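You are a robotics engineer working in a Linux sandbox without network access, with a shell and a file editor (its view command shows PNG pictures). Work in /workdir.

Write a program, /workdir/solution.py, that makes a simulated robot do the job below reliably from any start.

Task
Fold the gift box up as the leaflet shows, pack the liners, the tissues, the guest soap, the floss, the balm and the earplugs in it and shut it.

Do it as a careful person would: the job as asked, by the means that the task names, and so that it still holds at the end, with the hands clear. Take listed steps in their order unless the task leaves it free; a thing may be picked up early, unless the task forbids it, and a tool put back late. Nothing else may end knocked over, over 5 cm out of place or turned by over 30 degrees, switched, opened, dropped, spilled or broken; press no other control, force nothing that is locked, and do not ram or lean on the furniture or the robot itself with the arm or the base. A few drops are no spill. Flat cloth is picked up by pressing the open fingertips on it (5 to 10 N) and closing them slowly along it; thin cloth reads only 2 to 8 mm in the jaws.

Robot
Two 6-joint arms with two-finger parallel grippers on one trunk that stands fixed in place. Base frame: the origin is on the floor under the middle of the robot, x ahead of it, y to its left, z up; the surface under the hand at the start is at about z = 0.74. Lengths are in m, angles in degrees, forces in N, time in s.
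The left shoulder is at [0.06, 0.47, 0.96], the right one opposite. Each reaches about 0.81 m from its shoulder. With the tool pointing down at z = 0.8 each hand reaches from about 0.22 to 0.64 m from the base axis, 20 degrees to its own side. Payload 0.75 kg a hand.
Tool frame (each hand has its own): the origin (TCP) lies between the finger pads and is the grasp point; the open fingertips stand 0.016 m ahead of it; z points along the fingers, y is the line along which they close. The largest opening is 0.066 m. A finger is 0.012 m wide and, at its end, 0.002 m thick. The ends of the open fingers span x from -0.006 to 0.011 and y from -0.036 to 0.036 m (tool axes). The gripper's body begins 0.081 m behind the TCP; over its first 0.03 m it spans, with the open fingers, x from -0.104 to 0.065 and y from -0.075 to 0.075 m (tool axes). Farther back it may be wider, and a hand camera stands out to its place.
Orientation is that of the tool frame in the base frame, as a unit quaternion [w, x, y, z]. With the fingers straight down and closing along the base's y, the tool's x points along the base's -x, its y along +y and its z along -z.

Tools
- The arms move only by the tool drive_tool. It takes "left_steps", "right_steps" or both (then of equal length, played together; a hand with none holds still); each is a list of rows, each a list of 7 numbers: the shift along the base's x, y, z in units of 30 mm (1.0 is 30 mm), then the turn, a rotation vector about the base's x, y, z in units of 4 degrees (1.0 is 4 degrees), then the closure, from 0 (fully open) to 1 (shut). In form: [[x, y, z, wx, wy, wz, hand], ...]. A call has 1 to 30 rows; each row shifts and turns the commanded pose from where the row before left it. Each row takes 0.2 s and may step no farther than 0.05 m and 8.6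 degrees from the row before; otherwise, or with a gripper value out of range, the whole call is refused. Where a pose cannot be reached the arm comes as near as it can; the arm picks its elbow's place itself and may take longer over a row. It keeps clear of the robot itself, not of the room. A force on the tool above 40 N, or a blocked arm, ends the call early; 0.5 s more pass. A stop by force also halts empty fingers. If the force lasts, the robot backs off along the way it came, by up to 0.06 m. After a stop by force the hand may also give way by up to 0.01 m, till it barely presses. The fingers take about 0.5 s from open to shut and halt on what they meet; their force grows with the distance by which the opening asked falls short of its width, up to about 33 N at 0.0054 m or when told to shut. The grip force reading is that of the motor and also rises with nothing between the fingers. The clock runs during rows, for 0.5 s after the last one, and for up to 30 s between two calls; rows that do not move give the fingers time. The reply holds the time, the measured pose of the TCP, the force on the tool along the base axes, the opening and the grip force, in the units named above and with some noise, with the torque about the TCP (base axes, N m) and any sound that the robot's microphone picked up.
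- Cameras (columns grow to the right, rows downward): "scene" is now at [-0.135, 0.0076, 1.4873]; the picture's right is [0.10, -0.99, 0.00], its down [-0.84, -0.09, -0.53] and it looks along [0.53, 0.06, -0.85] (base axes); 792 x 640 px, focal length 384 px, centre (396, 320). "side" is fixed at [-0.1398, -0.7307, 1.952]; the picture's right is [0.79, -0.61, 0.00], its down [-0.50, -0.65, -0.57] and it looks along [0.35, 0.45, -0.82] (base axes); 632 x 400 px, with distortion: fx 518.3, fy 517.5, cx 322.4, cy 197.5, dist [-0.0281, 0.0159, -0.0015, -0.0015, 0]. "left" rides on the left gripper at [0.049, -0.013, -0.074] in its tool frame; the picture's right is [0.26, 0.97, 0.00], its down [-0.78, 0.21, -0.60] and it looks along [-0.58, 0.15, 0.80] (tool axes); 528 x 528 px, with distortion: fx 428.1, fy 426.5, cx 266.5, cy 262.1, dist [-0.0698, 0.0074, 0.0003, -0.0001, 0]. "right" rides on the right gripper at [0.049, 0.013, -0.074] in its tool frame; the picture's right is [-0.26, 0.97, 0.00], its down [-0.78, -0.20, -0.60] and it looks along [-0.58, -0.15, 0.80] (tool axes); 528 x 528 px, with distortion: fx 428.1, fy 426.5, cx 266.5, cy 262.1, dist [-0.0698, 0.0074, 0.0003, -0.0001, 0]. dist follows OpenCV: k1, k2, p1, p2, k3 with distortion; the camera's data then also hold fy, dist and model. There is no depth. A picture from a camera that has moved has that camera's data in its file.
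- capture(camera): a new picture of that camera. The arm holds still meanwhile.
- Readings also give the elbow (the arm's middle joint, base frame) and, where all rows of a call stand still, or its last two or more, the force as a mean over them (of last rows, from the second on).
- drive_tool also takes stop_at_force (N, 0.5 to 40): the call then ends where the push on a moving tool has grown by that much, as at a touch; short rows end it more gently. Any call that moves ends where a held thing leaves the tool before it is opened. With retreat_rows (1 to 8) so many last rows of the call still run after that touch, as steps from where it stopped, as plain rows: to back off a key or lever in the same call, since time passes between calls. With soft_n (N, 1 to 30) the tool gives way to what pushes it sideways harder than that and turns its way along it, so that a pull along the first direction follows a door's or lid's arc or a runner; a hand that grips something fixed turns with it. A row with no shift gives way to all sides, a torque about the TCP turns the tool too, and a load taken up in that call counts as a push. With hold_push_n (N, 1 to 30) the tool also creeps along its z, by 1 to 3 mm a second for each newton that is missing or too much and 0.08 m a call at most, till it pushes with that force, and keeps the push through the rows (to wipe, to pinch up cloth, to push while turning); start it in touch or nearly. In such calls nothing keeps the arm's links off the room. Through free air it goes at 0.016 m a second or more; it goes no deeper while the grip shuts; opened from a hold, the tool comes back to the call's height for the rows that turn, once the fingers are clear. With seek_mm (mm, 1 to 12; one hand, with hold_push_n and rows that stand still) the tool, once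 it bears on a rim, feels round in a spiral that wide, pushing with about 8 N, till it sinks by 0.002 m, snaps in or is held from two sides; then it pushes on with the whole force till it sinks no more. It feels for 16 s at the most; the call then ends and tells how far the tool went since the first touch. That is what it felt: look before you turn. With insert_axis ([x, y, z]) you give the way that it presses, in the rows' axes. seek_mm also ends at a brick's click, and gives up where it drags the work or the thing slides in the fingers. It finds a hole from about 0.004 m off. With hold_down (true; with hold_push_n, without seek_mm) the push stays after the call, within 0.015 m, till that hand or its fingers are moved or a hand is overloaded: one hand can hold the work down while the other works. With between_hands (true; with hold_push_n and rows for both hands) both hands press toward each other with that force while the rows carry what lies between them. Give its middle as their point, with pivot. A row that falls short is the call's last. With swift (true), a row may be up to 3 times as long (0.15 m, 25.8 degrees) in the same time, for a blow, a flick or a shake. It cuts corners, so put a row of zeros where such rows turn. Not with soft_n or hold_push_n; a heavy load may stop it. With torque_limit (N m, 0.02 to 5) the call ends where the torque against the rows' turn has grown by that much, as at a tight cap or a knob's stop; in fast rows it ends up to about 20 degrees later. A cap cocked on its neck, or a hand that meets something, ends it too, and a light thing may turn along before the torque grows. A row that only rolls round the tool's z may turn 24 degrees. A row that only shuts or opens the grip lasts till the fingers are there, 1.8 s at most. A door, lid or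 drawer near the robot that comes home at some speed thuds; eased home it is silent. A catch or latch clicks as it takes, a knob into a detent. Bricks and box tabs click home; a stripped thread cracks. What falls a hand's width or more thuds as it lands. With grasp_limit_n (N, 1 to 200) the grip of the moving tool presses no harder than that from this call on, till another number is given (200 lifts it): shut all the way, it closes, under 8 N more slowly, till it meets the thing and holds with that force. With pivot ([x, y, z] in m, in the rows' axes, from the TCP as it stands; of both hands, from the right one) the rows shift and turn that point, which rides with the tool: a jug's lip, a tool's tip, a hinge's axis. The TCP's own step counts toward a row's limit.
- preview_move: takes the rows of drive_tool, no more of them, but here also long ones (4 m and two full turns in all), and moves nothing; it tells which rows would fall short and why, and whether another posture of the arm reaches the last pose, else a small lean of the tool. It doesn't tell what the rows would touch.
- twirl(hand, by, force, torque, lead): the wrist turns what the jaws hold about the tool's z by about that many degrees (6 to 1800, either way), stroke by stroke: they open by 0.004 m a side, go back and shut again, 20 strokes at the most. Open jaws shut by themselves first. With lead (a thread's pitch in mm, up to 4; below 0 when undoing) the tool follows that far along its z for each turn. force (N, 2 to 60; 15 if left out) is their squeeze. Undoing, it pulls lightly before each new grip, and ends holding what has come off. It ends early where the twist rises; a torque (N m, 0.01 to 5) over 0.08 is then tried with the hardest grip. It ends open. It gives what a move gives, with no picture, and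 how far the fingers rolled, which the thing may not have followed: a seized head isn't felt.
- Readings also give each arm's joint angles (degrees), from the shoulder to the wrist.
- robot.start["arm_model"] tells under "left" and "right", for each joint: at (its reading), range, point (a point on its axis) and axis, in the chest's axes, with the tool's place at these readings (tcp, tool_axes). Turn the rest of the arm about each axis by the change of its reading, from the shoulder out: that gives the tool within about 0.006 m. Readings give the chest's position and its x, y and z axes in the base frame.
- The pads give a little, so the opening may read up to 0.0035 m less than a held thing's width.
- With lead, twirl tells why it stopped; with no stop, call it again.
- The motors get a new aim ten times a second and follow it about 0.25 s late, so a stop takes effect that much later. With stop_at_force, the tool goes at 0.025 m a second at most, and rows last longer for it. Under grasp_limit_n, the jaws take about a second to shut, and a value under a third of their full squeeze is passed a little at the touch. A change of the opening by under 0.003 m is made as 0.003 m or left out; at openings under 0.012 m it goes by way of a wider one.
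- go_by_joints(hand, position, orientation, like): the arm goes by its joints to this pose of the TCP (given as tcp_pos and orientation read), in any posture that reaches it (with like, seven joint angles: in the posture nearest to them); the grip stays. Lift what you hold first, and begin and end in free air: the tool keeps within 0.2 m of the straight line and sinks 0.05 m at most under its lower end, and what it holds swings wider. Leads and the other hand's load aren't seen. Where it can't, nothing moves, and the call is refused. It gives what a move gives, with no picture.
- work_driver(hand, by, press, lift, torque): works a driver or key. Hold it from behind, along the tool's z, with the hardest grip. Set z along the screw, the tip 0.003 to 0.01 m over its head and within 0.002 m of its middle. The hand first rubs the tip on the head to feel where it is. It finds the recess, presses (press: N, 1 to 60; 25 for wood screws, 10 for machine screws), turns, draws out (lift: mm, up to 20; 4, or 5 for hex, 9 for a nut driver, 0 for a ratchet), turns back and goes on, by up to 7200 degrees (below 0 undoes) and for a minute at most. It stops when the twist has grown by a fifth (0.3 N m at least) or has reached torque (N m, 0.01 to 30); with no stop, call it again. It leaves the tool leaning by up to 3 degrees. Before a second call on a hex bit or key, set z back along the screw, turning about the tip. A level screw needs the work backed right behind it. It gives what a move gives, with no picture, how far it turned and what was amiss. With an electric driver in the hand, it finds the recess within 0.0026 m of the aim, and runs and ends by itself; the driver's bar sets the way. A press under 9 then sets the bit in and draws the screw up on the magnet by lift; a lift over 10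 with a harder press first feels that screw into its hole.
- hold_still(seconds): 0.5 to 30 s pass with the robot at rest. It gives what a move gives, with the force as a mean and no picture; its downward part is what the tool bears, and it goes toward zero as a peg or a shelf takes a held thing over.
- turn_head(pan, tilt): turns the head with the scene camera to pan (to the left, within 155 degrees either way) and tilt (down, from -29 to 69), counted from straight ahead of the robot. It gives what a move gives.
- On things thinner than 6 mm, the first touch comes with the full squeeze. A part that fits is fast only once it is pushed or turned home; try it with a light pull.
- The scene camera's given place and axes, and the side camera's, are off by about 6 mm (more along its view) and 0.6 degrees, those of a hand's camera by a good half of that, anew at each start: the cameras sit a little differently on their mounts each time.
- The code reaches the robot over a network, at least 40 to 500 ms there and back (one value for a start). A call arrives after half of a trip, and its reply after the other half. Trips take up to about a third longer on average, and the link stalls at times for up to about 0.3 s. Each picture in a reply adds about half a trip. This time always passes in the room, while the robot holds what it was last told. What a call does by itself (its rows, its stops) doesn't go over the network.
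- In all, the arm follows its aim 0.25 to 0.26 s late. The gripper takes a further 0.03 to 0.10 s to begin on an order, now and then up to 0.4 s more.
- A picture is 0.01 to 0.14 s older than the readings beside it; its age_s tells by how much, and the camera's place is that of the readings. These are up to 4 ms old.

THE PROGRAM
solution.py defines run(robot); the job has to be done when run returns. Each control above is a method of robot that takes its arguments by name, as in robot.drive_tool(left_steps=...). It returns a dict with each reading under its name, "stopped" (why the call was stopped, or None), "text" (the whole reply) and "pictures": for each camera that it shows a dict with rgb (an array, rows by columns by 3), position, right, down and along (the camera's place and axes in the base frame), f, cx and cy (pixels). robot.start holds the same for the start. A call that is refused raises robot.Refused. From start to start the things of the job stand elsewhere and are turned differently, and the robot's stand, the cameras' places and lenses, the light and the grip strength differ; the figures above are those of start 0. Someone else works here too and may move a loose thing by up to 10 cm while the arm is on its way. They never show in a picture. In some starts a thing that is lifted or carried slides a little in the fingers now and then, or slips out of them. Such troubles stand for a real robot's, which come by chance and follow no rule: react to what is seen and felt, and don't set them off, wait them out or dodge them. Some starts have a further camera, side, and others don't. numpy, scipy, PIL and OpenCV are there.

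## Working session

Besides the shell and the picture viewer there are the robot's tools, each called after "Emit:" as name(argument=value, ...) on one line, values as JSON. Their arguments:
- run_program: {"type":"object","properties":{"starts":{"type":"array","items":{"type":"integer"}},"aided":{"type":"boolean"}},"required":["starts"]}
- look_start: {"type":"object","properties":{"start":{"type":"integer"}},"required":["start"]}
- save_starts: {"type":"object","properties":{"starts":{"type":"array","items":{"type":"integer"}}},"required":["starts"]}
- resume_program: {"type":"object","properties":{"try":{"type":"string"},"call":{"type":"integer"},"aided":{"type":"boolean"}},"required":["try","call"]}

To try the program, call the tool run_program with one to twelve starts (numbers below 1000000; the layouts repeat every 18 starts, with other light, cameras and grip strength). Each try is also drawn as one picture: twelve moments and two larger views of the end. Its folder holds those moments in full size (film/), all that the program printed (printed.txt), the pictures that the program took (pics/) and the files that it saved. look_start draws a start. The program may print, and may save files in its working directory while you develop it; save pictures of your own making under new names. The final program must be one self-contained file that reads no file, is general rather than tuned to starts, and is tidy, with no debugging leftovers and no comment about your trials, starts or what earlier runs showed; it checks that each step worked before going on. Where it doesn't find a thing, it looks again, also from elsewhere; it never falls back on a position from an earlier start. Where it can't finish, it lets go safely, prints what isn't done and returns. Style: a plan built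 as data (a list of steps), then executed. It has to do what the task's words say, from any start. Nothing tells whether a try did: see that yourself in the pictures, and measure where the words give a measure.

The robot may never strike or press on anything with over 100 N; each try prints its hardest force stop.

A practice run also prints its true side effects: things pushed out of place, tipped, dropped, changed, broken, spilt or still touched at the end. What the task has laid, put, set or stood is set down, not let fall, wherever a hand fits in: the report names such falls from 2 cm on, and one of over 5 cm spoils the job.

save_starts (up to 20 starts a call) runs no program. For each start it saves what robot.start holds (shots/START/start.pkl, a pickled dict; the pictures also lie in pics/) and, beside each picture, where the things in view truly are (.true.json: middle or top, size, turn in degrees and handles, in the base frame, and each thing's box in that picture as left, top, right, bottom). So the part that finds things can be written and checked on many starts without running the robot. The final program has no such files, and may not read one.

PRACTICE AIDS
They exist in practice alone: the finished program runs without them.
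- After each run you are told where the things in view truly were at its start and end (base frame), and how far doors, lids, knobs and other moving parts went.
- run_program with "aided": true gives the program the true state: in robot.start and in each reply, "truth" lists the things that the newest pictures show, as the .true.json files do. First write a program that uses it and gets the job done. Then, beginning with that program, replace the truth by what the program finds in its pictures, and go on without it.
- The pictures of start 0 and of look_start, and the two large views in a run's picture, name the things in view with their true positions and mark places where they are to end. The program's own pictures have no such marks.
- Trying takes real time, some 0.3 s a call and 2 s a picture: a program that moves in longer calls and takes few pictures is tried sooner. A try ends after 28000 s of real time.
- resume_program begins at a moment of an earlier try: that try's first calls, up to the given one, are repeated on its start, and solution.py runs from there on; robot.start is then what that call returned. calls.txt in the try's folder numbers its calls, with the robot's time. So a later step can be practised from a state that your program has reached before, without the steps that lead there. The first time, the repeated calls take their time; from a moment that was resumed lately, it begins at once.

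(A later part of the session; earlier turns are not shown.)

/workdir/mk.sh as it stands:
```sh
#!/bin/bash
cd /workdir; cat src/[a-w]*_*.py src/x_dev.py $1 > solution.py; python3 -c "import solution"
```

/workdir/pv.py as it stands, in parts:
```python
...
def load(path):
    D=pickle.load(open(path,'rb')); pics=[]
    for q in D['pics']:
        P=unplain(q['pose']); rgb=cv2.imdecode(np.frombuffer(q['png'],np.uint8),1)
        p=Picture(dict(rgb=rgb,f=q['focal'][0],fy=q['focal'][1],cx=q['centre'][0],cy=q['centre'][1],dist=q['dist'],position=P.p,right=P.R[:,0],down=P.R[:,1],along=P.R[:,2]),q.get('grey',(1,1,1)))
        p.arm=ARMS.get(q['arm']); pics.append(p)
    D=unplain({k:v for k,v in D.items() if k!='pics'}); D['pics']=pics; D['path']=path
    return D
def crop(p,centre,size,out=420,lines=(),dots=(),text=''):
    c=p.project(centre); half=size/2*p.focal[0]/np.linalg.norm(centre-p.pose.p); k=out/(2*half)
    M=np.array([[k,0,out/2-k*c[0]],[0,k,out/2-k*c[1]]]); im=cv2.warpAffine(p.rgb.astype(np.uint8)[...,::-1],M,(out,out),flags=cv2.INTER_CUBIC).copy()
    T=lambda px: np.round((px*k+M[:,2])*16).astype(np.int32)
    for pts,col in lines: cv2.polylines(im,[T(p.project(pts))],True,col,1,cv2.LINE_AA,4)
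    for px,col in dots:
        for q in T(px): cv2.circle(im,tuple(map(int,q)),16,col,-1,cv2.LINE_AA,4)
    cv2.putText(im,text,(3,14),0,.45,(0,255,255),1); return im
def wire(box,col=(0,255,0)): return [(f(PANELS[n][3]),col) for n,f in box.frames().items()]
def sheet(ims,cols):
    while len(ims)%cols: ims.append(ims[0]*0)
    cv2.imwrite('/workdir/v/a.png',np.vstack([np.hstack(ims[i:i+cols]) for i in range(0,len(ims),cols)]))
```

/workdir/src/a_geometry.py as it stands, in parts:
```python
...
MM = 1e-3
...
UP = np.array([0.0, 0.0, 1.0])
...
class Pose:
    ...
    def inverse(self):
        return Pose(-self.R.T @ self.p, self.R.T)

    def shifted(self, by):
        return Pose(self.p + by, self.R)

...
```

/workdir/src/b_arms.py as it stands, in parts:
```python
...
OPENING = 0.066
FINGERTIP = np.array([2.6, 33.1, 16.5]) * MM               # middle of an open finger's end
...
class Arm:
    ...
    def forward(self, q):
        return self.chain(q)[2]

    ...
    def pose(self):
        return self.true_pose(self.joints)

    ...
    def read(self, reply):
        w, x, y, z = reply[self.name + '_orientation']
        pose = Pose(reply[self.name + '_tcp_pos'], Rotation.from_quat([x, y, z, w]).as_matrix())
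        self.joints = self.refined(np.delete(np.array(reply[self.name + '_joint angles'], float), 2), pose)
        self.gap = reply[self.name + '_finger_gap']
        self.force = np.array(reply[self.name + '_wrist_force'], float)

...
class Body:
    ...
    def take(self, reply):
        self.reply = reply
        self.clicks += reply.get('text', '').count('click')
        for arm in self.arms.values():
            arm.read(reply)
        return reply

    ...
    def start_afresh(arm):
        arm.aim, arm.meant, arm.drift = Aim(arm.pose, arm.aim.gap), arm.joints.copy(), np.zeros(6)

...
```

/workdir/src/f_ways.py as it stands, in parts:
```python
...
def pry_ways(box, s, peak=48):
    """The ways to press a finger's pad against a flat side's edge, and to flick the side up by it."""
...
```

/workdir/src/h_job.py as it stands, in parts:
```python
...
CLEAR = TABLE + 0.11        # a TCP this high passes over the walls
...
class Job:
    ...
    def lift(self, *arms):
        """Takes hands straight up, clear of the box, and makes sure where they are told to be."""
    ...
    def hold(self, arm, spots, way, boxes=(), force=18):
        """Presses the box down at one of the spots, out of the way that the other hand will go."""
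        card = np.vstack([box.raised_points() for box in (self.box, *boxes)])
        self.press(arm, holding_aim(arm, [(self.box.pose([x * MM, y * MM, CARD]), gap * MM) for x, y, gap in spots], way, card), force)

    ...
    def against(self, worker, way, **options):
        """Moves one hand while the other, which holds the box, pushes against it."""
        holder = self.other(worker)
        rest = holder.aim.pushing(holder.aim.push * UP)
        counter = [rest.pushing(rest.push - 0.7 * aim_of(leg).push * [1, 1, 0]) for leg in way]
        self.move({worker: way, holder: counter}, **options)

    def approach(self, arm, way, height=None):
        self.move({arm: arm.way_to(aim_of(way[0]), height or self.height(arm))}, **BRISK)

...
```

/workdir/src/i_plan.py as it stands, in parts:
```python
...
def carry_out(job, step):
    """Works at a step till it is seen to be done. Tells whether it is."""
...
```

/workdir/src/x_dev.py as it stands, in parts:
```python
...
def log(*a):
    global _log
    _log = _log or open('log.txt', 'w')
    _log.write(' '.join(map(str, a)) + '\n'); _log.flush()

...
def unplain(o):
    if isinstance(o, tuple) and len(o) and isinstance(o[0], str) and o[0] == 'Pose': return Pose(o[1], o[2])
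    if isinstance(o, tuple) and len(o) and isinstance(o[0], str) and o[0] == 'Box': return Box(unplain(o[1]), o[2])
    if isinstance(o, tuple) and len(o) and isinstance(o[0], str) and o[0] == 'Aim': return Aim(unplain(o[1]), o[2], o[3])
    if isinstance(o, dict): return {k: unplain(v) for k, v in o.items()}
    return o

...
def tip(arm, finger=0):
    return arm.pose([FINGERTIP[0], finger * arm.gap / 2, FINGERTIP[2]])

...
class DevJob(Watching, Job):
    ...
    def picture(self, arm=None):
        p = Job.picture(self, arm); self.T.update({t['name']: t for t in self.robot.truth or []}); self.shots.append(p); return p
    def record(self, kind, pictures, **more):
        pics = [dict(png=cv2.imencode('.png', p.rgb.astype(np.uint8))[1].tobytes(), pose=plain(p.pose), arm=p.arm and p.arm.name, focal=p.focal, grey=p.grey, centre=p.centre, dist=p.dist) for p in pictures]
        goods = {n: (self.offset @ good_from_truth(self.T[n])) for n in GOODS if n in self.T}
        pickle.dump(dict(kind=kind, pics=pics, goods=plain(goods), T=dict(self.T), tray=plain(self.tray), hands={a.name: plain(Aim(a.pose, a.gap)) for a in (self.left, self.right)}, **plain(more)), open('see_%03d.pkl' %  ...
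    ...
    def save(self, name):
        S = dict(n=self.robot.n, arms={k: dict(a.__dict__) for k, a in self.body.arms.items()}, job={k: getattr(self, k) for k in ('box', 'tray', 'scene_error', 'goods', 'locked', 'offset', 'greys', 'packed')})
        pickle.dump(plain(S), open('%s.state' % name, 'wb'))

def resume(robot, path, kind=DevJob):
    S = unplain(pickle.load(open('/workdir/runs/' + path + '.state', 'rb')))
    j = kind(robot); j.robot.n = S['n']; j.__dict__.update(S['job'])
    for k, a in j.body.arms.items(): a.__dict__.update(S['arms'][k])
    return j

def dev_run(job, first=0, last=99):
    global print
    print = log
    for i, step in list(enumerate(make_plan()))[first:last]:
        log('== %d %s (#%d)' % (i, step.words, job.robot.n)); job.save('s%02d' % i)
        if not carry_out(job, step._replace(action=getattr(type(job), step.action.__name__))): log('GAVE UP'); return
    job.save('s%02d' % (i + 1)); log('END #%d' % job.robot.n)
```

Emit:
run_program(starts=[20,23,27,31], aided=true)

```text
start 20: the program ran to its end; ended at 370 s after 153 calls; force stops 0; side effects: none; picture: runs/096_start20/film.png
truly, at the start (base frame, m): gift box middle [0.41, -0.216, 0.741], turned 147.0 degrees; liners middle [0.449, 0.206, 0.757], turned -83.0 degrees; gift box inside top [0.409, -0.218, 0.743], turned 147.0 degrees; tissues middle [0.38, 0.119, 0.757], turned -79.0 degrees; guest soap middle [0.372, 0.197, 0.754], turned -87.0 degrees; floss middle [0.467, 0.051, 0.752], turned -178.0 degrees; balm middle [0.458, 0.128, 0.753], turned -163.0 degrees; earplugs middle [0.389, 0.042, 0.756], turned -81.0 degrees; gift box right side middle [0.304, -0.147, 0.741], turned to 0.0 degrees (shut 90.0, open 0.0); goods tray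 middle [0.419, 0.124, 0.746], turned -173.0 degrees; gift box right front ear middle [0.36, -0.061, 0.741], turned to -0.0 degrees (shut 90.0, open 0.0); gift box front wall middle [0.465, -0.131, 0.741], turned to -0.0 degrees (shut 90.0, open 0.0); gift box right back ear middle [0.249, -0.232, 0.741], turned to 0.0 degrees (shut 90.0, open 0.0); gift box wall top middle [0.481, -0.107, 0.741], turned to -0.0 degrees (shut 90.0, open 0.0); gift box inner wall middle [0.496, -0.084, 0.741], turned to -0.0 degrees (shut 90.0, open 0.0); gift box back wall middle [0.355, -0.302, 0.741], turned to -0.0 degrees (shut 90.0, open 0.0)
truly, at the end (base frame, m): gift box middle [0.413, -0.228, 0.742], turned -178.0 degrees; liners middle [0.449, 0.206, 0.757], turned -83.0 degrees; gift box inside top [0.413, -0.23, 0.743], turned -178.0 degrees; tissues middle [0.38, 0.119, 0.757], turned -79.0 degrees; guest soap middle [0.372, 0.197, 0.754], turned -87.0 degrees; floss middle [0.467, 0.051, 0.752], turned -178.0 degrees; balm middle [0.458, 0.128, 0.753], turned -163.0 degrees; earplugs middle [0.389, 0.042, 0.756], turned -81.0 degrees; gift box left back ear middle [0.525, -0.325, 0.766], turned to -9.2 degrees (shut 90.0, open 0.0); gift box inner wall middle [0.408, -0.07, 0.742], turned to 0.1 degrees (shut 90.0, open 0.0); gift box wall top middle [0.409, -0.098, 0.742], turned to 0.6 degrees (shut 90.0, open 0.0); gift box right front ear middle [0.283, -0.13, 0.742], turned to 1.0 degrees (shut 90.0, open 0.0); gift box lid middle [0.42, -0.426, 0.741], turned to 0.0 degrees (shut 90.0, open 0.0); gift box left lid wing middle [0.536, -0.426, 0.742], turned to 0.7 degrees (shut 90.0, open 0.0); gift box front wall middle [0.41, -0.126, 0.742], turned to -0.0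 degrees (shut 90.0, open 0.0); gift box back wall middle [0.416, -0.33, 0.741], turned to 0.0 degrees (shut 90.0, open 0.0)
truly, parts that move: gift box right side turns from 90 (shut) to 0 (open) degrees: 0 at the start, 0 to 0.1 on the way, -0 at the end; gift box right front ear turns from 90 (shut) to 0 (open) degrees: -0 at the start, -0 to 1.3 on the way, 1 at the end; gift box front wall turns from 90 (shut) to 0 (open) degrees: -0 at the start, -0.1 to -0 on the way, -0 at the end; gift box right back ear turns from 90 (shut) to 0 (open) degrees: 0 at the start, 0 to 0 on the way, 0 at the end; gift box wall top turns from 90 (shut) to 0 (open) degrees: -0 at the start, -0.2 to 0.6 on the way, 0.6 at the end; gift box inner wall turns from 90 (shut) to 0 (open) degrees: -0 at the start, -0 to 0.3 on the way, 0.1 at the end; gift box back wall turns from 90 (shut) to 0 (open) degrees: -0 at the start, -0.1 to -0 on the way, 0 at the end; gift box lid turns from 90 (shut) to 0 (open) degrees: -0 at the start, -0 to 0.1 on the way, 0 at the end

start 23: the program ran to its end; ended at 756 s after 258 calls; force stops 3, the hardest at 40 N; side effects: none; picture: runs/096_start23/film.png
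truly, at the start (base frame, m): gift box middle [0.36, -0.082, 0.741], turned -143.0 degrees; liners middle [0.464, 0.232, 0.757], turned 167.0 degrees; gift box inside top [0.361, -0.083, 0.743], turned -143.0 degrees; tissues middle [0.404, 0.325, 0.757], turned 171.0 degrees; guest soap middle [0.48, 0.308, 0.754], turned 163.0 degrees; floss middle [0.311, 0.266, 0.752], turned 72.0 degrees; balm middle [0.387, 0.249, 0.753], turned 87.0 degrees; earplugs middle [0.328, 0.342, 0.756], turned 169.0 degrees; gift box wall top middle [0.282, 0.023, 0.741], turned to -0.0 degrees (shut 90.0, open 0.0); gift box front wall middle [0.299, 0.0, 0.741], turned to -0.0 degrees (shut 90.0, open 0.0); gift box inner wall middle [0.266, 0.045, 0.741], turned to -0.0 degrees (shut 90.0, open 0.0); gift box left front ear middle [0.4, 0.076, 0.741], turned to -0.0 degrees (shut 90.0, open 0.0); gift box right front ear middle [0.198, -0.075, 0.741], turned to -0.0 degrees (shut 90.0, open 0.0); gift box left side middle [0.462, -0.006, 0.741], turned to 0.0 degrees (shut 90.0, open 0.0); gift box right side middle [0.259, -0.157, 0.741], turned to 0.0 degrees (shut 90.0, open 0.0); goods tray middle [0.396, 0.287, 0.746], turned 77.0 degrees
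truly, at the end (base frame, m): gift box middle [0.335, -0.136, 0.741], turned -177.0 degrees; liners middle [0.464, 0.232, 0.757], turned 167.0 degrees; gift box inside top [0.335, -0.138, 0.743], turned -177.0 degrees; tissues middle [0.404, 0.325, 0.757], turned 171.0 degrees; guest soap middle [0.48, 0.308, 0.754], turned 163.0 degrees; floss middle [0.311, 0.266, 0.752], turned 72.0 degrees; balm middle [0.387, 0.249, 0.753], turned 87.0 degrees; earplugs middle [0.328, 0.342, 0.756], turned 169.0 degrees; gift box inner wall middle [0.33, -0.045, 0.807], turned to 14.4 degrees (shut 90.0, open 0.0); gift box wall top middle [0.329, -0.03, 0.784], turned to 59.2 degrees (shut 90.0, open 0.0); gift box left back ear middle [0.419, -0.213, 0.771], turned to 73.6 degrees (shut 90.0, open 0.0); gift box right front ear middle [0.253, -0.066, 0.772], turned to 87.5 degrees (shut 90.0, open 0.0); gift box front wall middle [0.33, -0.044, 0.761], turned to 51.3 degrees (shut 90.0, open 0.0); gift box lid middle [0.346, -0.334, 0.741], turned to -0.0 degrees (shut 90.0, open 0.0); gift box left lid wing middle [0.462, -0.331, 0.742], turned to 0.2 degrees (shut 90.0, open 0.0); gift box back wall middle [0.34, -0.238, 0.742], turned to 0.0 degrees (shut 90.0, open 0.0)
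truly, parts that move: gift box wall top turns from 90 (shut) to 0 (open) degrees: -0 at the start, -0.3 to 110.4 on the way, 59.2 at the end; gift box front wall turns from 90 (shut) to 0 (open) degrees: -0 at the start, -0.4 to 91.1 on the way, 51.3 at the end; gift box inner wall turns from 90 (shut) to 0 (open) degrees: -0 at the start, -0 to 35.6 on the way, 14.4 at the end; gift box left front ear turns from 90 (shut) to 0 (open) degrees: -0 at the start, -9.2 to 109.4 on the way, 107.4 at the end; gift box right front ear turns from 90 (shut) to 0 (open) degrees: -0 at the start, -4.9 to 133 on the way, 87.5 at the end; gift box left side turns from 90 (shut) to 0 (open) degrees: 0 at the start, 0 to 139.4 on the way, 83.8 at the end; gift box right side turns from 90 (shut) to 0 (open) degrees: 0 at the start, 0 to 138.6 on the way, 77.5 at the end; gift box right lid wing turns from 90 (shut) to 0 (open) degrees: 0 at the start, 0 to 0.3 on the way, 0.3 at the end

start 27: the program ran to its end; ended at 808 s after 278 calls; force stops 1, the hardest at 40 N; side effects: goods tray was pushed out of place; picture: runs/096_start27/film.png
truly, at the start (base frame, m): gift box middle [0.34, -0.287, 0.741], turned -166.0 degrees; liners middle [0.429, 0.173, 0.757], turned -105.0 degrees; gift box inside top [0.34, -0.289, 0.743], turned -166.0 degrees; tissues middle [0.333, 0.118, 0.757], turned -101.0 degrees; guest soap middle [0.353, 0.193, 0.754], turned -109.0 degrees; floss middle [0.389, 0.023, 0.752], turned 160.0 degrees; balm middle [0.409, 0.098, 0.753], turned 175.0 degrees; earplugs middle [0.313, 0.043, 0.756], turned -103.0 degrees; goods tray middle [0.371, 0.108, 0.746], turned 165.0 degrees; gift box front wall middle [0.315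, -0.189, 0.741], turned to -0.0 degrees (shut 90.0, open 0.0); gift box wall top middle [0.308, -0.161, 0.741], turned to -0.0 degrees (shut 90.0, open 0.0); gift box left front ear middle [0.437, -0.157, 0.741], turned to -0.0 degrees (shut 90.0, open 0.0); gift box inner wall middle [0.301, -0.134, 0.741], turned to -0.0 degrees (shut 90.0, open 0.0); gift box left side middle [0.462, -0.256, 0.741], turned to 0.0 degrees (shut 90.0, open 0.0); gift box right front ear middle [0.192, -0.219, 0.741], turned to -0.0 degrees (shut 90.0, open 0.0); gift box back wall middle [0.365, -0.386, 0.741], turned to -0.0 degrees (shut 90.0, open 0.0)
truly, at the end (base frame, m): gift box middle [0.337, -0.176, 0.752], turned -180.0 degrees; liners middle [0.382, 0.065, 0.757], turned -80.0 degrees; gift box inside top [0.337, -0.177, 0.753], turned -180.0 degrees; tissues middle [0.3, -0.02, 0.757], turned -91.0 degrees; guest soap middle [0.307, 0.052, 0.754], turned -85.0 degrees; floss middle [0.407, -0.073, 0.752], turned -180.0 degrees; balm middle [0.396, -0.013, 0.753], turned -160.0 degrees; earplugs middle [0.323, -0.067, 0.756], turned -90.0 degrees; gift box inner wall middle [0.336, -0.085, 0.825], turned to 51.8 degrees (shut 90.0, open 0.0); gift box wall top middle [0.336, -0.07, 0.803], turned to 21.4 degrees (shut 90.0, open 0.0); gift box left back ear middle [0.418, -0.258, 0.775], turned to 73.7 degrees (shut 90.0, open 0.0); gift box right front ear middle [0.259, -0.104, 0.787], turned to 87.5 degrees (shut 90.0, open 0.0); gift box front wall middle [0.336, -0.085, 0.779], turned to 51.2 degrees (shut 90.0, open 0.0); gift box left lid wing middle [0.455, -0.376, 0.743], turned to 0.4 degrees (shut 90.0, open 0.0); gift box lid middle [0.338, -0.374, 0.743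], turned to 1.4 degrees (shut 90.0, open 0.0); gift box back wall middle [0.338, -0.277, 0.745], turned to 2.5 degrees (shut 90.0, open 0.0)
truly, parts that move: gift box front wall turns from 90 (shut) to 0 (open) degrees: -0 at the start, -0.3 to 91.1 on the way, 51.2 at the end; gift box wall top turns from 90 (shut) to 0 (open) degrees: -0 at the start, -0.2 to 112.9 on the way, 21.4 at the end; gift box left front ear turns from 90 (shut) to 0 (open) degrees: -0 at the start, -9.3 to 109.1 on the way, 86.4 at the end; gift box inner wall turns from 90 (shut) to 0 (open) degrees: -0 at the start, -0 to 110.7 on the way, 51.8 at the end; gift box left side turns from 90 (shut) to 0 (open) degrees: 0 at the start, 0 to 139.4 on the way, 83.2 at the end; gift box right front ear turns from 90 (shut) to 0 (open) degrees: -0 at the start, -6.9 to 129.6 on the way, 87.5 at the end; gift box back wall turns from 90 (shut) to 0 (open) degrees: -0 at the start, -1.6 to 8.9 on the way, 2.5 at the end; gift box lid turns from 90 (shut) to 0 (open) degrees: 0 at the start, -0.1 to 1.4 on the way, 1.4 at the end

start 31: the program ran to its end; ended at 1230 s after 429 calls; force stops 0; side effects: none; picture: runs/096_start31/film.png
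truly, at the start (base frame, m): gift box middle [0.351, -0.198, 0.741], turned -160.0 degrees; liners middle [0.334, 0.166, 0.757], turned -6.0 degrees; gift box inside top [0.352, -0.2, 0.743], turned -160.0 degrees; tissues middle [0.403, 0.08, 0.757], turned -2.0 degrees; guest soap middle [0.325, 0.088, 0.754], turned -10.0 degrees; floss middle [0.489, 0.149, 0.752], turned -101.0 degrees; balm middle [0.411, 0.158, 0.753], turned -86.0 degrees; earplugs middle [0.481, 0.072, 0.756], turned -4.0 degrees; gift box left side middle [0.47, -0.154, 0.741], turned to 0.0 degrees (shut 90.0, open 0.0); gift box front wall middle [0.316, -0.103, 0.741], turned to -0.0 degrees (shut 90.0, open 0.0); gift box wall top middle [0.306, -0.076, 0.741], turned to -0.0 degrees (shut 90.0, open 0.0); gift box left front ear middle [0.434, -0.058, 0.741], turned to -0.0 degrees (shut 90.0, open 0.0); gift box back wall middle [0.386, -0.294, 0.741], turned to -0.0 degrees (shut 90.0, open 0.0); gift box inner wall middle [0.297, -0.05, 0.741], turned to -0.0 degrees (shut 90.0, open 0.0); gift box left back ear middle [0.505, -0.249, 0.741], turned to 0.0 degrees (shut 90.0, open 0.0); gift box right side middle [0.232, -0.242, 0.741], turned to 0.0 degrees (shut 90.0, open 0.0)
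truly, at the end (base frame, m): gift box middle [0.324, -0.1, 0.741], turned 180.0 degrees; liners middle [0.378, -0.123, 0.756], turned 88.0 degrees; gift box inside top [0.324, -0.102, 0.743], turned 180.0 degrees; tissues middle [0.322, -0.113, 0.756], turned 88.0 degrees; guest soap middle [0.268, -0.124, 0.753], turned -91.0 degrees; floss middle [0.322, -0.066, 0.751], turned 178.0 degrees; balm middle [0.268, -0.061, 0.752], turned -135.0 degrees; earplugs middle [0.374, -0.07, 0.755], turned -90.0 degrees; gift box wall top middle [0.324, -0.026, 0.791], turned to 93.4 degrees (shut 90.0, open 0.0); gift box right front ear middle [0.252, -0.026, 0.767], turned to 89.6 degrees (shut 90.0, open 0.0); gift box front wall middle [0.324, -0.023, 0.767], turned to 89.4 degrees (shut 90.0, open 0.0); gift box lid flap middle [0.324, -0.035, 0.771], turned to 87.2 degrees (shut 90.0, open 0.0); gift box inner wall middle [0.324, -0.03, 0.767], turned to 85.7 degrees (shut 90.0, open 0.0); gift box lid middle [0.324, -0.107, 0.792], turned to 92.4 degrees (shut 90.0, open 0.0); gift box right lid wing middle [0.226, -0.103, 0.773], turned to 87.9 degrees (shut 90.0, open 0.0); gift box left front ear middle [0.397, -0.027, 0.767], turned to 89.6 degrees (shut 90.0, open 0.0)
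truly, parts that move: gift box left side turns from 90 (shut) to 0 (open) degrees: 0 at the start, 0 to 139.6 on the way, 89.8 at the end; gift box front wall turns from 90 (shut) to 0 (open) degrees: -0 at the start, -0.2 to 90 on the way, 89.4 at the end; gift box wall top turns from 90 (shut) to 0 (open) degrees: -0 at the start, -0.3 to 107.6 on the way, 93.4 at the end; gift box left front ear turns from 90 (shut) to 0 (open) degrees: -0 at the start, -9.4 to 109.5 on the way, 89.6 at the end; gift box back wall turns from 90 (shut) to 0 (open) degrees: -0 at the start, -1.6 to 90.5 on the way, 90.5 at the end; gift box inner wall turns from 90 (shut) to 0 (open) degrees: -0 at the start, -0 to 110.3 on the way, 85.7 at the end; gift box left back ear turns from 90 (shut) to 0 (open) degrees: 0 at the start, -9.4 to 105.7 on the way, 89.5 at the end; gift box right side turns from 90 (shut) to 0 (open) degrees: 0 at the start, 0 to 138.4 on the way, 89.8 at the end
```

```bash
cd /workdir; W=700 ./lg 4
```

```text
#### 096_start20

== 0 (#0):surveyed [ 409.8 -213.4] -32.6 off [-0.3 2.7] 0.3 tray [422. 130.] 6 
== 1 (#38): | #46 t90 q0.94 382,-221,-18 | #54 t110 q0.94 363,-226,-12 | #62 t128 q0.95 351,-228,-8 lift the far side off the table: the box does not slide | #66 t130 q0.94 351,-228,-7 | #74 t150 q0.94 346,-228,-6 | #82 t168 q0.93 343,-228,-5 | #93 t200 q0.91 340,-226,-6 side+ 15
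== 2 (#93): | #101 t217 q0.90 340,-227,-4 | #112 t254 q0.95 336,-225,-5 side+ 84 fe+ -13 be+ -10
== 3 (#112): | #120 t274 q0.96 412,-228,-1 | #131 t306 q0.95 412,-228,-0 side- 1 | #142 t337 q0.96 413,-227,1 side- 1 | #153 t369 q0.96 413,-225,2 side- 1GAVE UP
#### 096_start23

== 0 (#0):surveyed [359.5 -77.8] 37.4 off [-0.5 3.6] 0.6 tray [394. 294.] 78 
== 1 (#38): | #46 t106 q0.90 337,-227,5 | #54 t124 q0.89 334,-232,2 | #65 t158 q0.88 332,-230,1 side+ 20
== 2 (#65): | #76 t197 q0.93 330,-230,-0 side+ 84 fe+ -15 be+ -10
== 3 (#76): | #84 t219 q0.90 414,-226,-2 F#87 r[-27 -6 22] | #95 t252 q0.91 411,-224,-2 side- 1 | #106 t285 q0.91 411,-221,-1 side- 9
== 4 (#106): | #117 t325 q0.95 410,-219,0 side- 82 fe- -5 be- -4
== 5 (#117): | #125 t346 q0.94 378,-226,-0 | #137 t380 q0.96 377,-221,0 side+ 80 be+ 88
== 6 (#137): | #149 t416 q0.97 376,-217,-0 side- 79 be- 89
== 7 (#149): | #162 t462 q0.97 374,-217,-0 side+ 80 fe+ 87
== 8 (#162): | #176 t511 q0.98 373,-215,-0 side- 74 fe- 88
== 9 (#176): | #189 t558 q0.96 374,-213,0 front 29 side+ 84
== 10 (#189): | #197 t585 q0.97 373,-230,0 front 17 rim 59
== 11 (#197): | #205 t608 q0.97 337,-144,2 | #213 t628 q0.97 330,-132,2 #218 drive_tool: stopped in row 21 (left hand): FORCE at 40 N | #228 t668 q0.96 328,-138,3 front 46 inner 4(1!) side+ 77 #233 drive_tool: stopped in row 23 (left hand): FORCE at 40 N | #243 t711 q0.96 331,-137,4 front 50 inner 9 #248 drive_tool: stopped in row 28 (left hand): FORCE at 40 N | #258 t755 q0.96 334,-133,4 inner 14 be+ 75 be- 77GAVE UP
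#### 096_start27

== 0 (#0):surveyed [ 336.7 -288.9] 13.8 off [-3.1 -1.9] -0.4 tray [374. 106.] -15 
== 1 (#38): | #46 t94 q0.93 330,-232,2 | #58 t132 q0.91 328,-227,2 side+ 20
== 2 (#58): | #69 t171 q0.96 326,-225,1 side+ 84 fe+ -19 be+ -10
== 3 (#69): | #77 t193 q0.95 417,-228,-0 | #88 t227 q0.94 417,-226,1 side- 16
== 4 (#88): | #99 t267 q0.97 417,-225,1 side- 83 fe- -7 be- -6
== 5 (#99): | #107 t289 q0.96 374,-224,3 fe+ -16 | #119 t324 q0.96 371,-222,2 side+ 80 be+ 88
== 6 (#119): | #131 t359 q0.96 369,-219,2 side- 80 be- 89
== 7 (#131): | #144 t406 q0.97 367,-218,2 side+ 80 fe+ 87
== 8 (#144): | #160 t458 q0.96 3s 365,-216,2 fe- 88
== 9 (#160): | #168 t481 q0.96 374,-224,2 | #181 t528 q0.96 374,-224,2 front 30 side+ 84
== 10 (#181): | #189 t556 q0.98 373,-237,2 front 13 rim 59
== 11 (#189): | #197 t579 q0.97 336,-155,4 F#202 l[-7 22 24] | #221 t646 q0.86 3s 340,-153,3 front 52 rim 93(57!) inner 23(61!) side+ 89 side- 89 fe- 98(87!) | #229 t669 q0.87 331,-177,3 rim 91(57!) inner 22(60!) fe+ 97 fe- 93(85!) F#250 l[ 9 -30 -21] | #256 t736 q0.74 8s 309,-123,-1 front 52(40!) rim 39(18!) inner 9(51!) side+ 78 fe+ 95(86!) side- 78(83!) fe- 83(87!) | #264 t764 q0.73 7s 331,-184,-2 front 50(40!) rim 36(19!) inner 15(51!) side+ 83 fe+ 78(86!) side- 82 fe- 87 #268 drive_tool: stopped in row 10 (left hand): FORCE at 40 N | #278 t806 q0.77 26s 334,-179,0 front 63(51!) rim 32(21!) inner 16(52!) side+ 76 fe+ 57 be+ 71 be- 79GAVE UP
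#### 096_start31

== 0 (#0):surveyed [ 359. -199.] 20.3 off [ 8. -1.] 0.1 tray [418. 118.] 84 
== 1 (#38): | #46 t91 q0.89 339,-232,5 | #57 t123 q0.88 336,-228,4 side+ 21
== 2 (#57): | #65 t141 q0.89 331,-231,1 | #76 t179 q0.94 328,-229,1 side+ 84 fe+ -13 be+ -10
== 3 (#76): | #84 t200 q0.91 414,-227,-2 | #95 t233 q0.91 413,-225,-1 side- 8
== 4 (#95): | #106 t272 q0.93 417,-223,-0 side- 82 fe- -5 be- -2
== 5 (#106): | #114 t292 q0.94 377,-226,2 | #126 t326 q0.96 376,-223,2 side+ 80 be+ 88
== 6 (#126): | #138 t361 q0.96 374,-219,2 side- 79 be- 89
== 7 (#138): | #151 t406 q0.94 373,-218,2 side+ 80 fe+ 87
== 8 (#151): | #165 t453 q0.95 372,-215,2 side- 78 fe- 87
== 9 (#165): | #173 t473 q0.95 373,-226,2 | #186 t519 q0.95 372,-226,3 front 31 side+ 84
== 10 (#186): | #194 t546 q0.96 373,-239,4 front 16 rim 57
== 11 (#194): | #202 t568 q0.96 340,-144,6 | #210 t588 q0.96 331,-132,6 #222 drive_tool: heard: click, click | #227 t640 q0.91 333,-132,6 front 90 rim 92(81!) inner 90(98!) side+ 89 side- 89 fe- 98(90!)
== 12 (#227): | #238 t669 q0.93 395,-134,0 | #251 t712 q0.94 396,-136,-0 back 33 lid 4(0!)
== 13 (#251): | #266 t770 q0.92 389,-132,-3 back 33 lid -1 wing+ 73 | #277 t811 q0.93 387,-128,-3 back 32 lid -1 wing+ 71 | #288 t840 q0.95 394,-133,-0 | #298 t875 q0.95 392,-129,0 back 30 lid -0 wing+ 92
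== 14 (#298): #307 drive_tool: stopped in row 15 (right hand): the held thing left the tool | #316 t934 q0.93 390,-126,1 back 27 lid 1 wing- 87
== 15 (#316): | #327 t973 q0.92 387,-116,1 rim 81(95!) inner 98(84!) back 23 lid 2(-2!) flap 73
== 16 (#327): | #338 t1004 q0.91 325,-110,0 rim 81(95!) inner 98(84!) goods #342 t1012 in 0 goods #351 t1036 in 1 [ 53. -21.]
== 17 (#351): goods #360 t1060 in 2 [ -6. -11.]
== 18 (#360): goods #369 t1082 in 3 [-52. -26.]
== 19 (#369): goods #378 t1102 in 4 [-2. 32.]
== 20 (#378): goods #387 t1123 in 5 [-54. 35.]
== 21 (#387): | #397 t1148 q0.90 331,-114,-0 rim 81(95!) inner 98(84!) goods #401 t1156 in 5 goods #410 t1178 in 6 [50. 28.]
== 22 (#410): | #414 t1185 q0.88 331,-114,-0 rim 81(95!) inner 98(84!) | #429 t1229 q0.84 4s 330,-101,-0 rim 81(93!) inner 98(86!) back 90 lid 89 flap 72(87!) be+ 81 wing+ 92 be- 83 wing- 86END #429
```

View /workdir/runs/096_start27/film.png

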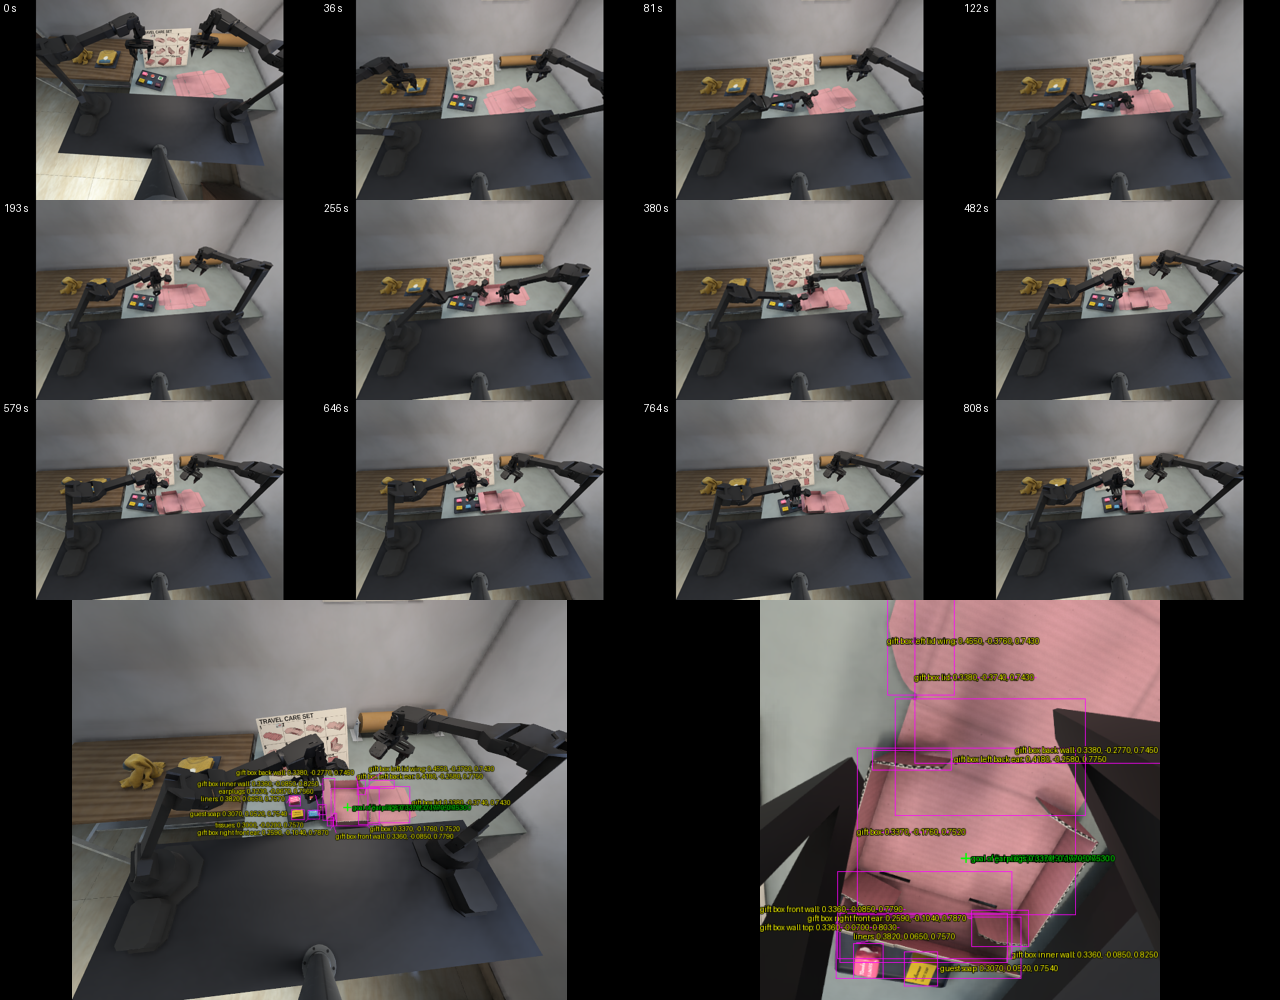

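```bash
cd /workdir; sed -n '195,225p' runs/096_start27/calls.txt | cut -c1-220; tail -c 1500 runs/096_start27/printed.txt; grep -A3 surveyed runs/096_*/log.txt | grep '\[' | cut -c1-250
```

```text
195 579.3 s capture
196 579.8 s capture
197 580.2 s capture
198 588.1 s drive_tool
199 591.5 s drive_tool
200 596.0 s drive_tool
201 598.8 s drive_tool
202 605.4 s drive_tool
203 607.2 s drive_tool
204 609.0 s drive_tool
205 610.9 s drive_tool
206 613.8 s drive_tool
207 615.7 s drive_tool
208 618.6 s drive_tool
209 620.5 s drive_tool
210 622.9 s drive_tool
211 624.7 s drive_tool
212 626.3 s drive_tool
213 628.1 s drive_tool
214 631.0 s drive_tool
215 636.2 s drive_tool
216 638.2 s drive_tool
217 645.1 s drive_tool
218 646.1 s drive_tool
219 646.4 s capture
220 646.9 s capture
221 647.3 s capture
222 653.7 s drive_tool
223 659.5 s drive_tool
224 661.5 s drive_tool
225 663.4 s drive_tool
runs/096_start20/log.txt:surveyed [ 409.8 -213.4] -32.6 off [-0.3  2.7] 0.3 tray [422. 130.] 6 
runs/096_start20/log.txt-   [ 0.3  0.8 -0.3 -1.6  1.3  0.3 -0.1  0.   0.5 -1.3 -1.2 -4.  -0.3  0.8  2.  -0.2 -0.4] 
runs/096_start20/log.txt-   [-0.5  0.2 -0.1  2.6  0.   1.   0.2  0.3  0.2  3.  -1.7 -5.9  0.3 -0.8  2.7  0.2 -0. ] scene [-0.2  0.6  0.3] [ 5.2 -6.4  1. ]
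runs/096_start23/log.txt:surveyed [359.5 -77.8] 37.4 off [-0.5  3.6] 0.6 tray [394. 294.] 78 
runs/096_start23/log.txt-   [-0.4 -0.3 -0.2 -1.   2.5 -2.   0.1  0.  -0.  -0.4  0.   0.2  0.1  0.2  2.1  0.2  0.4] 
runs/096_start23/log.txt-   [-0.2  0.5 -0.1  2.4 -0.6 -2.5 -0.3 -0.2 -0.1  0.6  2.9 -0.5 -0.1 -0.2  1.3  0.  -0.5] scene [-0.2  0.  -0.4] [ 1.7 -4.3 -6.2]
runs/096_start27/log.txt:surveyed [ 336.7 -288.9] 13.8 off [-3.1 -1.9] -0.4 tray [374. 106.] -15 
runs/096_start27/log.txt-   [-0.1  0.3 -0.2  2.  -0.7  0.9  0.  -0.1  0.1 -3.4  0.5 -2.1 -0.3  2.4  3.5 -0.1 -0.1] 
runs/096_start27/log.txt-   [-1.8  0.4 -0.2  3.8  1.9  0.6  0.  -0.  -0.6  1.4  2.6 -3.1  0.3 -2.4  1.3  0.4 -0.3] scene [-0.4  0.6  0.3] [-3.   1.2 -5.6]
runs/096_start31/log.txt:surveyed [ 359. -199.] 20.3 off [ 8. -1.] 0.1 tray [418. 118.] 84 
runs/096_start31/log.txt-   [ 1.4  0.2 -0.4 -4.2 -1.7 -1.9  0.5  0.2  0.1  1.1 -3.   2.7 -0.1 -1.7  0.6 -0.   0.1] 
runs/096_start31/log.txt-   [ 0.6  0.2 -0.3 -2.3 -1.4  0.2  0.  -0.1 -0.1  0.6  5.4  2.6  0.1  1.7  1.3 -0.   0.1] scene [ 0.3 -0.   0.2] [ 4.6 -7.7 -0.7]
```

```bash
cd /workdir; cat > t46.py <<'E'
exec(open('pv.py').read())
# t46.py size cols  run/see ...   (cam letters s l r after a colon)
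size=float(sys.argv[1]); cols=int(sys.argv[2]); ims=[]
for a in sys.argv[3:]:
    a,cams=(a+':slr').split(':')[:2]
    for f in sorted(glob.glob('runs/'+a+'.pkl')):
        D=load(f); b=D.get('fit') or D['true']
        for c in cams:
            for p in D['pics']:
                if (p.arm.name[0] if p.arm else 's')==c.lower(): ims.append(crop(p,b.pose([0,.03,.02]),size,1600//cols,lines=wire(b) if c.isupper() else (),text=f[5:-4]))
sheet(ims,cols)
E
python3 t46.py .5 4 096_start27/see_{189,197,221,229}:s 096_start27/see_{189,197,221,229}:l
```

```text
(no output)
```

View /workdir/v/a.png

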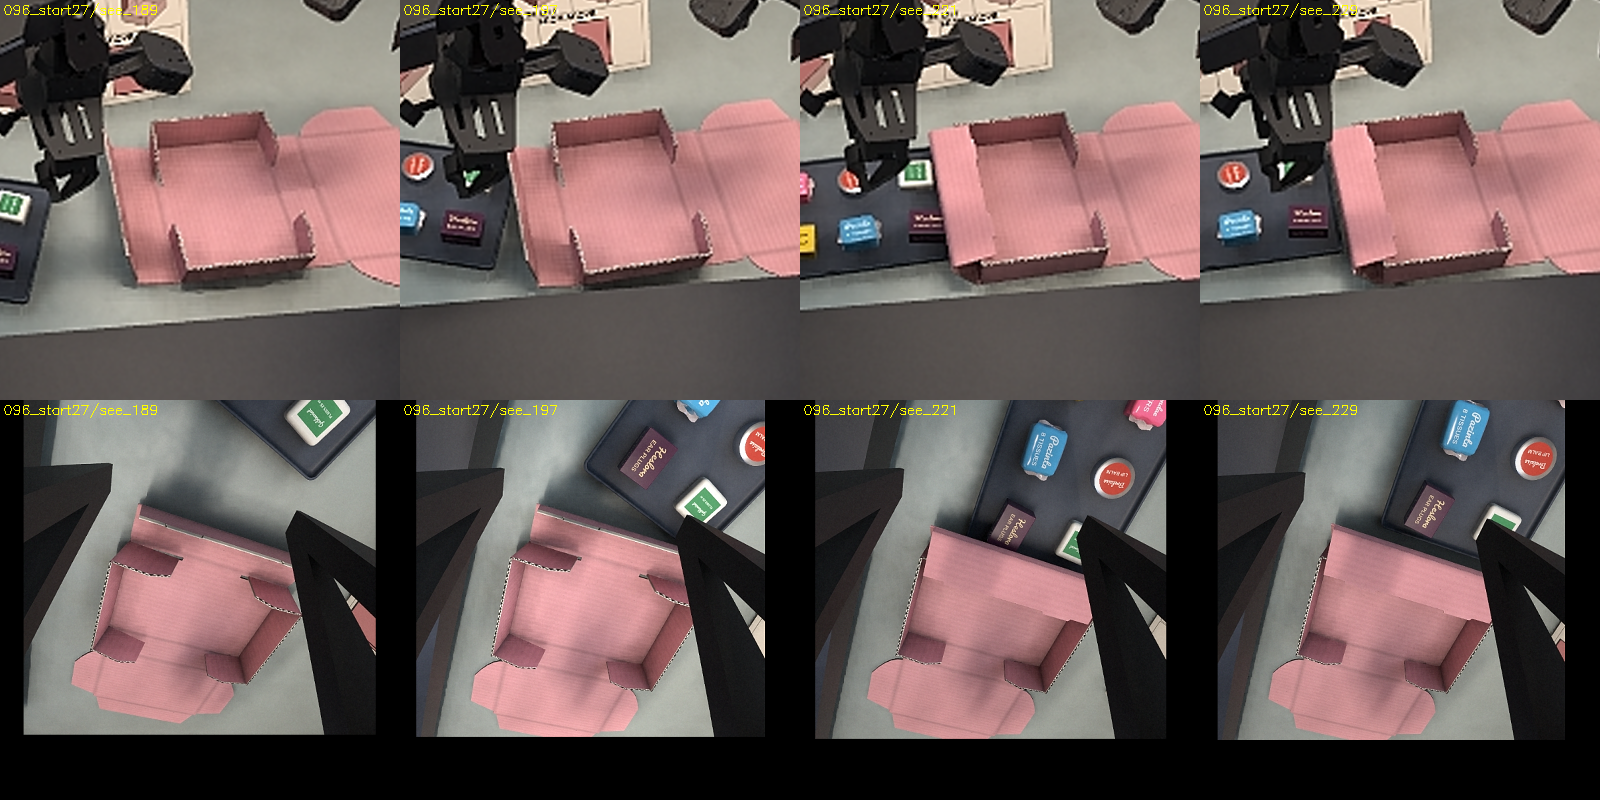

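```bash
cd /workdir; python3 - <<'E'
s=open('src/x_dev.py').read()
s=s.replace("job.save('s%02d' % i)\n        if not carry_out(job, step._replace(action=getattr(type(job), step.action.__name__))): log('GAVE UP'); return","job.save('s%02d' % i)\n        if not carry_out(job, step._replace(action=getattr(type(job), step.action.__name__))): log(' GAVE UP'); job.save('end'); return")
s+='''
def revive(robot, run, state, see):
    """State from a step's start, brought up to date with the robot as it stands."""
    j = resume(robot, run + '/' + state); j.body.take(robot.start); j.robot.n = see
    j.box = unplain(pickle.load(open('/workdir/runs/%s/see_%03d.pkl' % (run, see), 'rb'))['fit'])
    for a in j.body.arms.values(): a.sure = False; a.told = a.forward(a.joints); j.body.start_afresh(a); a.aim.gap = OPENING
    j.lift(j.left, j.right)
    return j
'''
open('src/x_dev.py','w').write(s)
E
cat > exp.py <<'E'
def run(robot):
    j = revive(robot, '096_start20', 's03', 153); s = -1; R = j.right
    touch, flick = pry_ways(j.box, s)
    j.hold(j.left, [(-s * 10, 62, 60), (-s * 40, 102, 60)], touch + flick)
    def note(t):
        b = j.note(t, only=('side-',)); log('      tip', b.pose.inverse()(tip(R, s)) / MM, 'aim', b.pose.inverse()(R.aim.pose([FINGERTIP[0], s * .032, FINGERTIP[2]])) / MM, R.joints)
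    j.approach(R, touch, CLEAR)
    for k in range(len(touch)):
        j.against(R, touch[k:k + 1]); note('touch%d' % k)
    j.picture(R); j.record('x', j.shots[-1:], true=j.box)
    across = j.box.pose.R[:, 0]
    miss = across * (across @ (R.pose.p - flick[0].pose.p)); j.against(R, [a.shifted(miss) for a in flick[:2]]); note('pre')
    miss = across * (across @ (R.pose.p - flick[0].pose.p))
    for k in range(2, 8):
        j.against(R, [flick[k].shifted(miss)]); note('flick%d' % k)
        if k == 4: j.picture(R); j.record('x', j.shots[-1:], true=j.box)
    j.lift(j.left, j.right); j.save('a')
E
./mk.sh exp.py
```

```text
(no output)
```

Emit:
resume_program(try="096_start20", call=153, aided=true)

```text
start 20: the program ran to its end; ended at 400 s after 31 calls; force stops 0; side effects: none; picture: runs/097_start20/film.png
truly, at the start (base frame, m): gift box middle [0.41, -0.216, 0.741], turned 147.0 degrees; liners middle [0.449, 0.206, 0.757], turned -83.0 degrees; gift box inside top [0.409, -0.218, 0.743], turned 147.0 degrees; tissues middle [0.38, 0.119, 0.757], turned -79.0 degrees; guest soap middle [0.372, 0.197, 0.754], turned -87.0 degrees; floss middle [0.467, 0.051, 0.752], turned -178.0 degrees; balm middle [0.458, 0.128, 0.753], turned -163.0 degrees; earplugs middle [0.389, 0.042, 0.756], turned -81.0 degrees; gift box right side middle [0.304, -0.147, 0.741], turned to 0.0 degrees (shut 90.0, open 0.0); goods tray middle [0.419, 0.124, 0.746], turned -173.0 degrees; gift box right front ear middle [0.36, -0.061, 0.741], turned to -0.0 degrees (shut 90.0, open 0.0); gift box front wall middle [0.465, -0.131, 0.741], turned to -0.0 degrees (shut 90.0, open 0.0); gift box right back ear middle [0.249, -0.232, 0.741], turned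 to 0.0 degrees (shut 90.0, open 0.0); gift box wall top middle [0.481, -0.107, 0.741], turned to -0.0 degrees (shut 90.0, open 0.0); gift box inner wall middle [0.496, -0.084, 0.741], turned to -0.0 degrees (shut 90.0, open 0.0); gift box back wall middle [0.355, -0.302, 0.741], turned to -0.0 degrees (shut 90.0, open 0.0)
truly, at the end (base frame, m): gift box middle [0.408, -0.229, 0.741], turned -177.0 degrees; liners middle [0.449, 0.206, 0.757], turned -83.0 degrees; gift box inside top [0.409, -0.23, 0.743], turned -177.0 degrees; tissues middle [0.38, 0.119, 0.757], turned -79.0 degrees; guest soap middle [0.372, 0.197, 0.754], turned -87.0 degrees; floss middle [0.467, 0.051, 0.752], turned -178.0 degrees; balm middle [0.458, 0.128, 0.753], turned -163.0 degrees; earplugs middle [0.389, 0.042, 0.756], turned -81.0 degrees; gift box left front ear middle [0.513, -0.122, 0.766], turned to -9.0 degrees (shut 90.0, open 0.0); gift box right side middle [0.282, -0.235, 0.742], turned to 0.0 degrees (shut 90.0, open 0.0); gift box front wall middle [0.404, -0.127, 0.741], turned to -0.0 degrees (shut 90.0, open 0.0); gift box wall top middle [0.402, -0.099, 0.742], turned to 0.6 degrees (shut 90.0, open 0.0); gift box inner wall middle [0.401, -0.071, 0.742], turned to 0.1 degrees (shut 90.0, open 0.0); gift box right back ear middle [0.287, -0.336, 0.742], turned to 0.0 degrees (shut 90.0, open 0.0); gift box left side middle [0.513, -0.224, 0.766], turned to 82.7 degrees (shut 90.0, open 0.0); gift box right front ear middle [0.277, -0.132, 0.742], turned to 1.0 degrees (shut 90.0, open 0.0)
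truly, parts that move: gift box right side turns from 90 (shut) to 0 (open) degrees: 0 at the start, 0 to 12.9 on the way, 0 at the end; gift box right front ear turns from 90 (shut) to 0 (open) degrees: -0 at the start, -0 to 2.7 on the way, 1 at the end; gift box front wall turns from 90 (shut) to 0 (open) degrees: -0 at the start, -0.1 to 3.6 on the way, -0 at the end; gift box right back ear turns from 90 (shut) to 0 (open) degrees: 0 at the start, 0 to 0 on the way, 0 at the end; gift box wall top turns from 90 (shut) to 0 (open) degrees: -0 at the start, -0.2 to 0.6 on the way, 0.6 at the end; gift box inner wall turns from 90 (shut) to 0 (open) degrees: -0 at the start, -0 to 0.3 on the way, 0.1 at the end; gift box back wall turns from 90 (shut) to 0 (open) degrees: -0 at the start, -0.1 to -0 on the way, -0 at the end; gift box lid turns from 90 (shut) to 0 (open) degrees: -0 at the start, -0 to 0.1 on the way, 0 at the end
```

```bash
cd /workdir; ./l1
```

```text
097_start20
 touch0 #159 l e[ 0 -1 2] F[-6 11 21] g59/60 r e[-1 1 0] F[0 2 3] g66/64 | [0 0] 0 
 tip [-163.4 0.9 30.2] aim [-161.4 0.5 30.2] [ 50.4 15.9 129.2 -11.1 31.4 143.6]
 touch1 #161 l e[ 0 -1 2] F[-7 11 21] g59/60 r e[-1 0 0] F[2 1 5] g66/64 | [0 0] 0 
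 tip [-163.6 0.2 10.6] aim [-161.4 0.5 10.2] [ 50.4 19.3 129.6 -12.5 27.7 145.2]
 touch2 #163 l e[ 0 -1 2] F[-4 8 19] g59/60 r e[-2 -1 2] F[-1 0 23] g66/64 | [ 0 -1] 0 
 tip [-164. -0.8 1.6] aim [-161.3 0.8 0.2] [ 50.4 20.8 130. -13.5 25.7 146.2]
 touch3 #165 l e[ 0 -1 2] F[-8 16 20] g59/60 r e[-7 0 1] F[-18 -6 20] g66/64 | [ 0 -1] 0 
 tip [-160.4 0.2 1.6] aim [-152.3 0.8 0.2] [ 49.8 21.4 128.8 -12. 26.8 143.5]
 touch4 #167 l e[ 0 -1 2] F[ 7 1 20] g59/60 r e[-2 0 1] F[-16 -4 21] g66/64 | [ 0 -1] 0 
 tip [-155.3 0.6 1.6] aim [-152.1 0.6 0.2] [ 49.2 21.6 128.2 -11.9 26.7 143. ]
 pre #170 l e[ 1 -2 2] F[ 5 4 22] g59/60 r e[4 0 2] F[ 1 5 -1] g66/64 | [ 0 -1] 0 
 tip [-151.6 0.5 1.6] aim [-154.3 0.9 0.2] [ 48.8 21.4 128.6 -13. 25.5 144.4]
 flick2 #172 l e[ 1 -2 2] F[ 6 2 20] g59/60 r e[ 0 -1 2] F[-16 -5 8] g66/64 | [ 0 -1] 0 
 tip [-151.3 0.4 1.6] aim [-150.7 0.9 0.2] [ 48.7 21.4 128.6 -13. 25.5 144.4]
 flick3 #174 l e[ 0 -2 2] F[ 7 0 20] g59/60 r e[ 1 -1 -1] F[-10 -2 -9] g66/64 | [ 1 -1] 0 side- 3 
 tip [-151.3 0.2 4.6] aim [-151.1 1.7 5.5] [ 48. 21.5 127.5 -10.3 27.9 141. ]
 flick4 #176 l e[ 0 -2 2] F[ 6 2 20] g59/60 r e[ 1 -2 -2] F[ -9 -1 -10] g66/64 | [ 1 -1] 0 side- 7 
 tip [-151.3 0.2 8.5] aim [-150.8 2.1 10.7] [ 47.3 21.3 126.6 -8. 29.8 138.1]
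 flick5 #179 l e[ 0 -2 2] F[ 6 0 18] g60/60 r e[ 0 -2 -2] F[ -8 0 -10] g66/64 | [ 2 -1] 1 side- 10 
 tip [-151.2 1.3 13.6] aim [-150.3 3.8 15.8] [ 46.6 20.9 125.7 -6. 31.9 135.5]
 flick6 #181 l e[ 0 -2 2] F[ 7 0 18] g60/60 r e[-1 -2 -3] F[-10 -1 -10] g66/64 | [ 2 -1] 1 side- 13 
 tip [-150.3 1.2 17.8] aim [-148.6 3.8 20.7] [ 45.8 20.7 125. -4.1 33.5 133. ]
 flick7 #183 l e[ 0 -2 2] F[ 6 2 20] g60/60 r e[8 0 2] F[-1 -1 -6] g66/64 | [ 2 -2] 1 
 tip [-139.2 4.3 26.7] aim [-146.3 4.1 25.5] [ 44.5 20.3 122.8 -3. 35.8 131.5]
```

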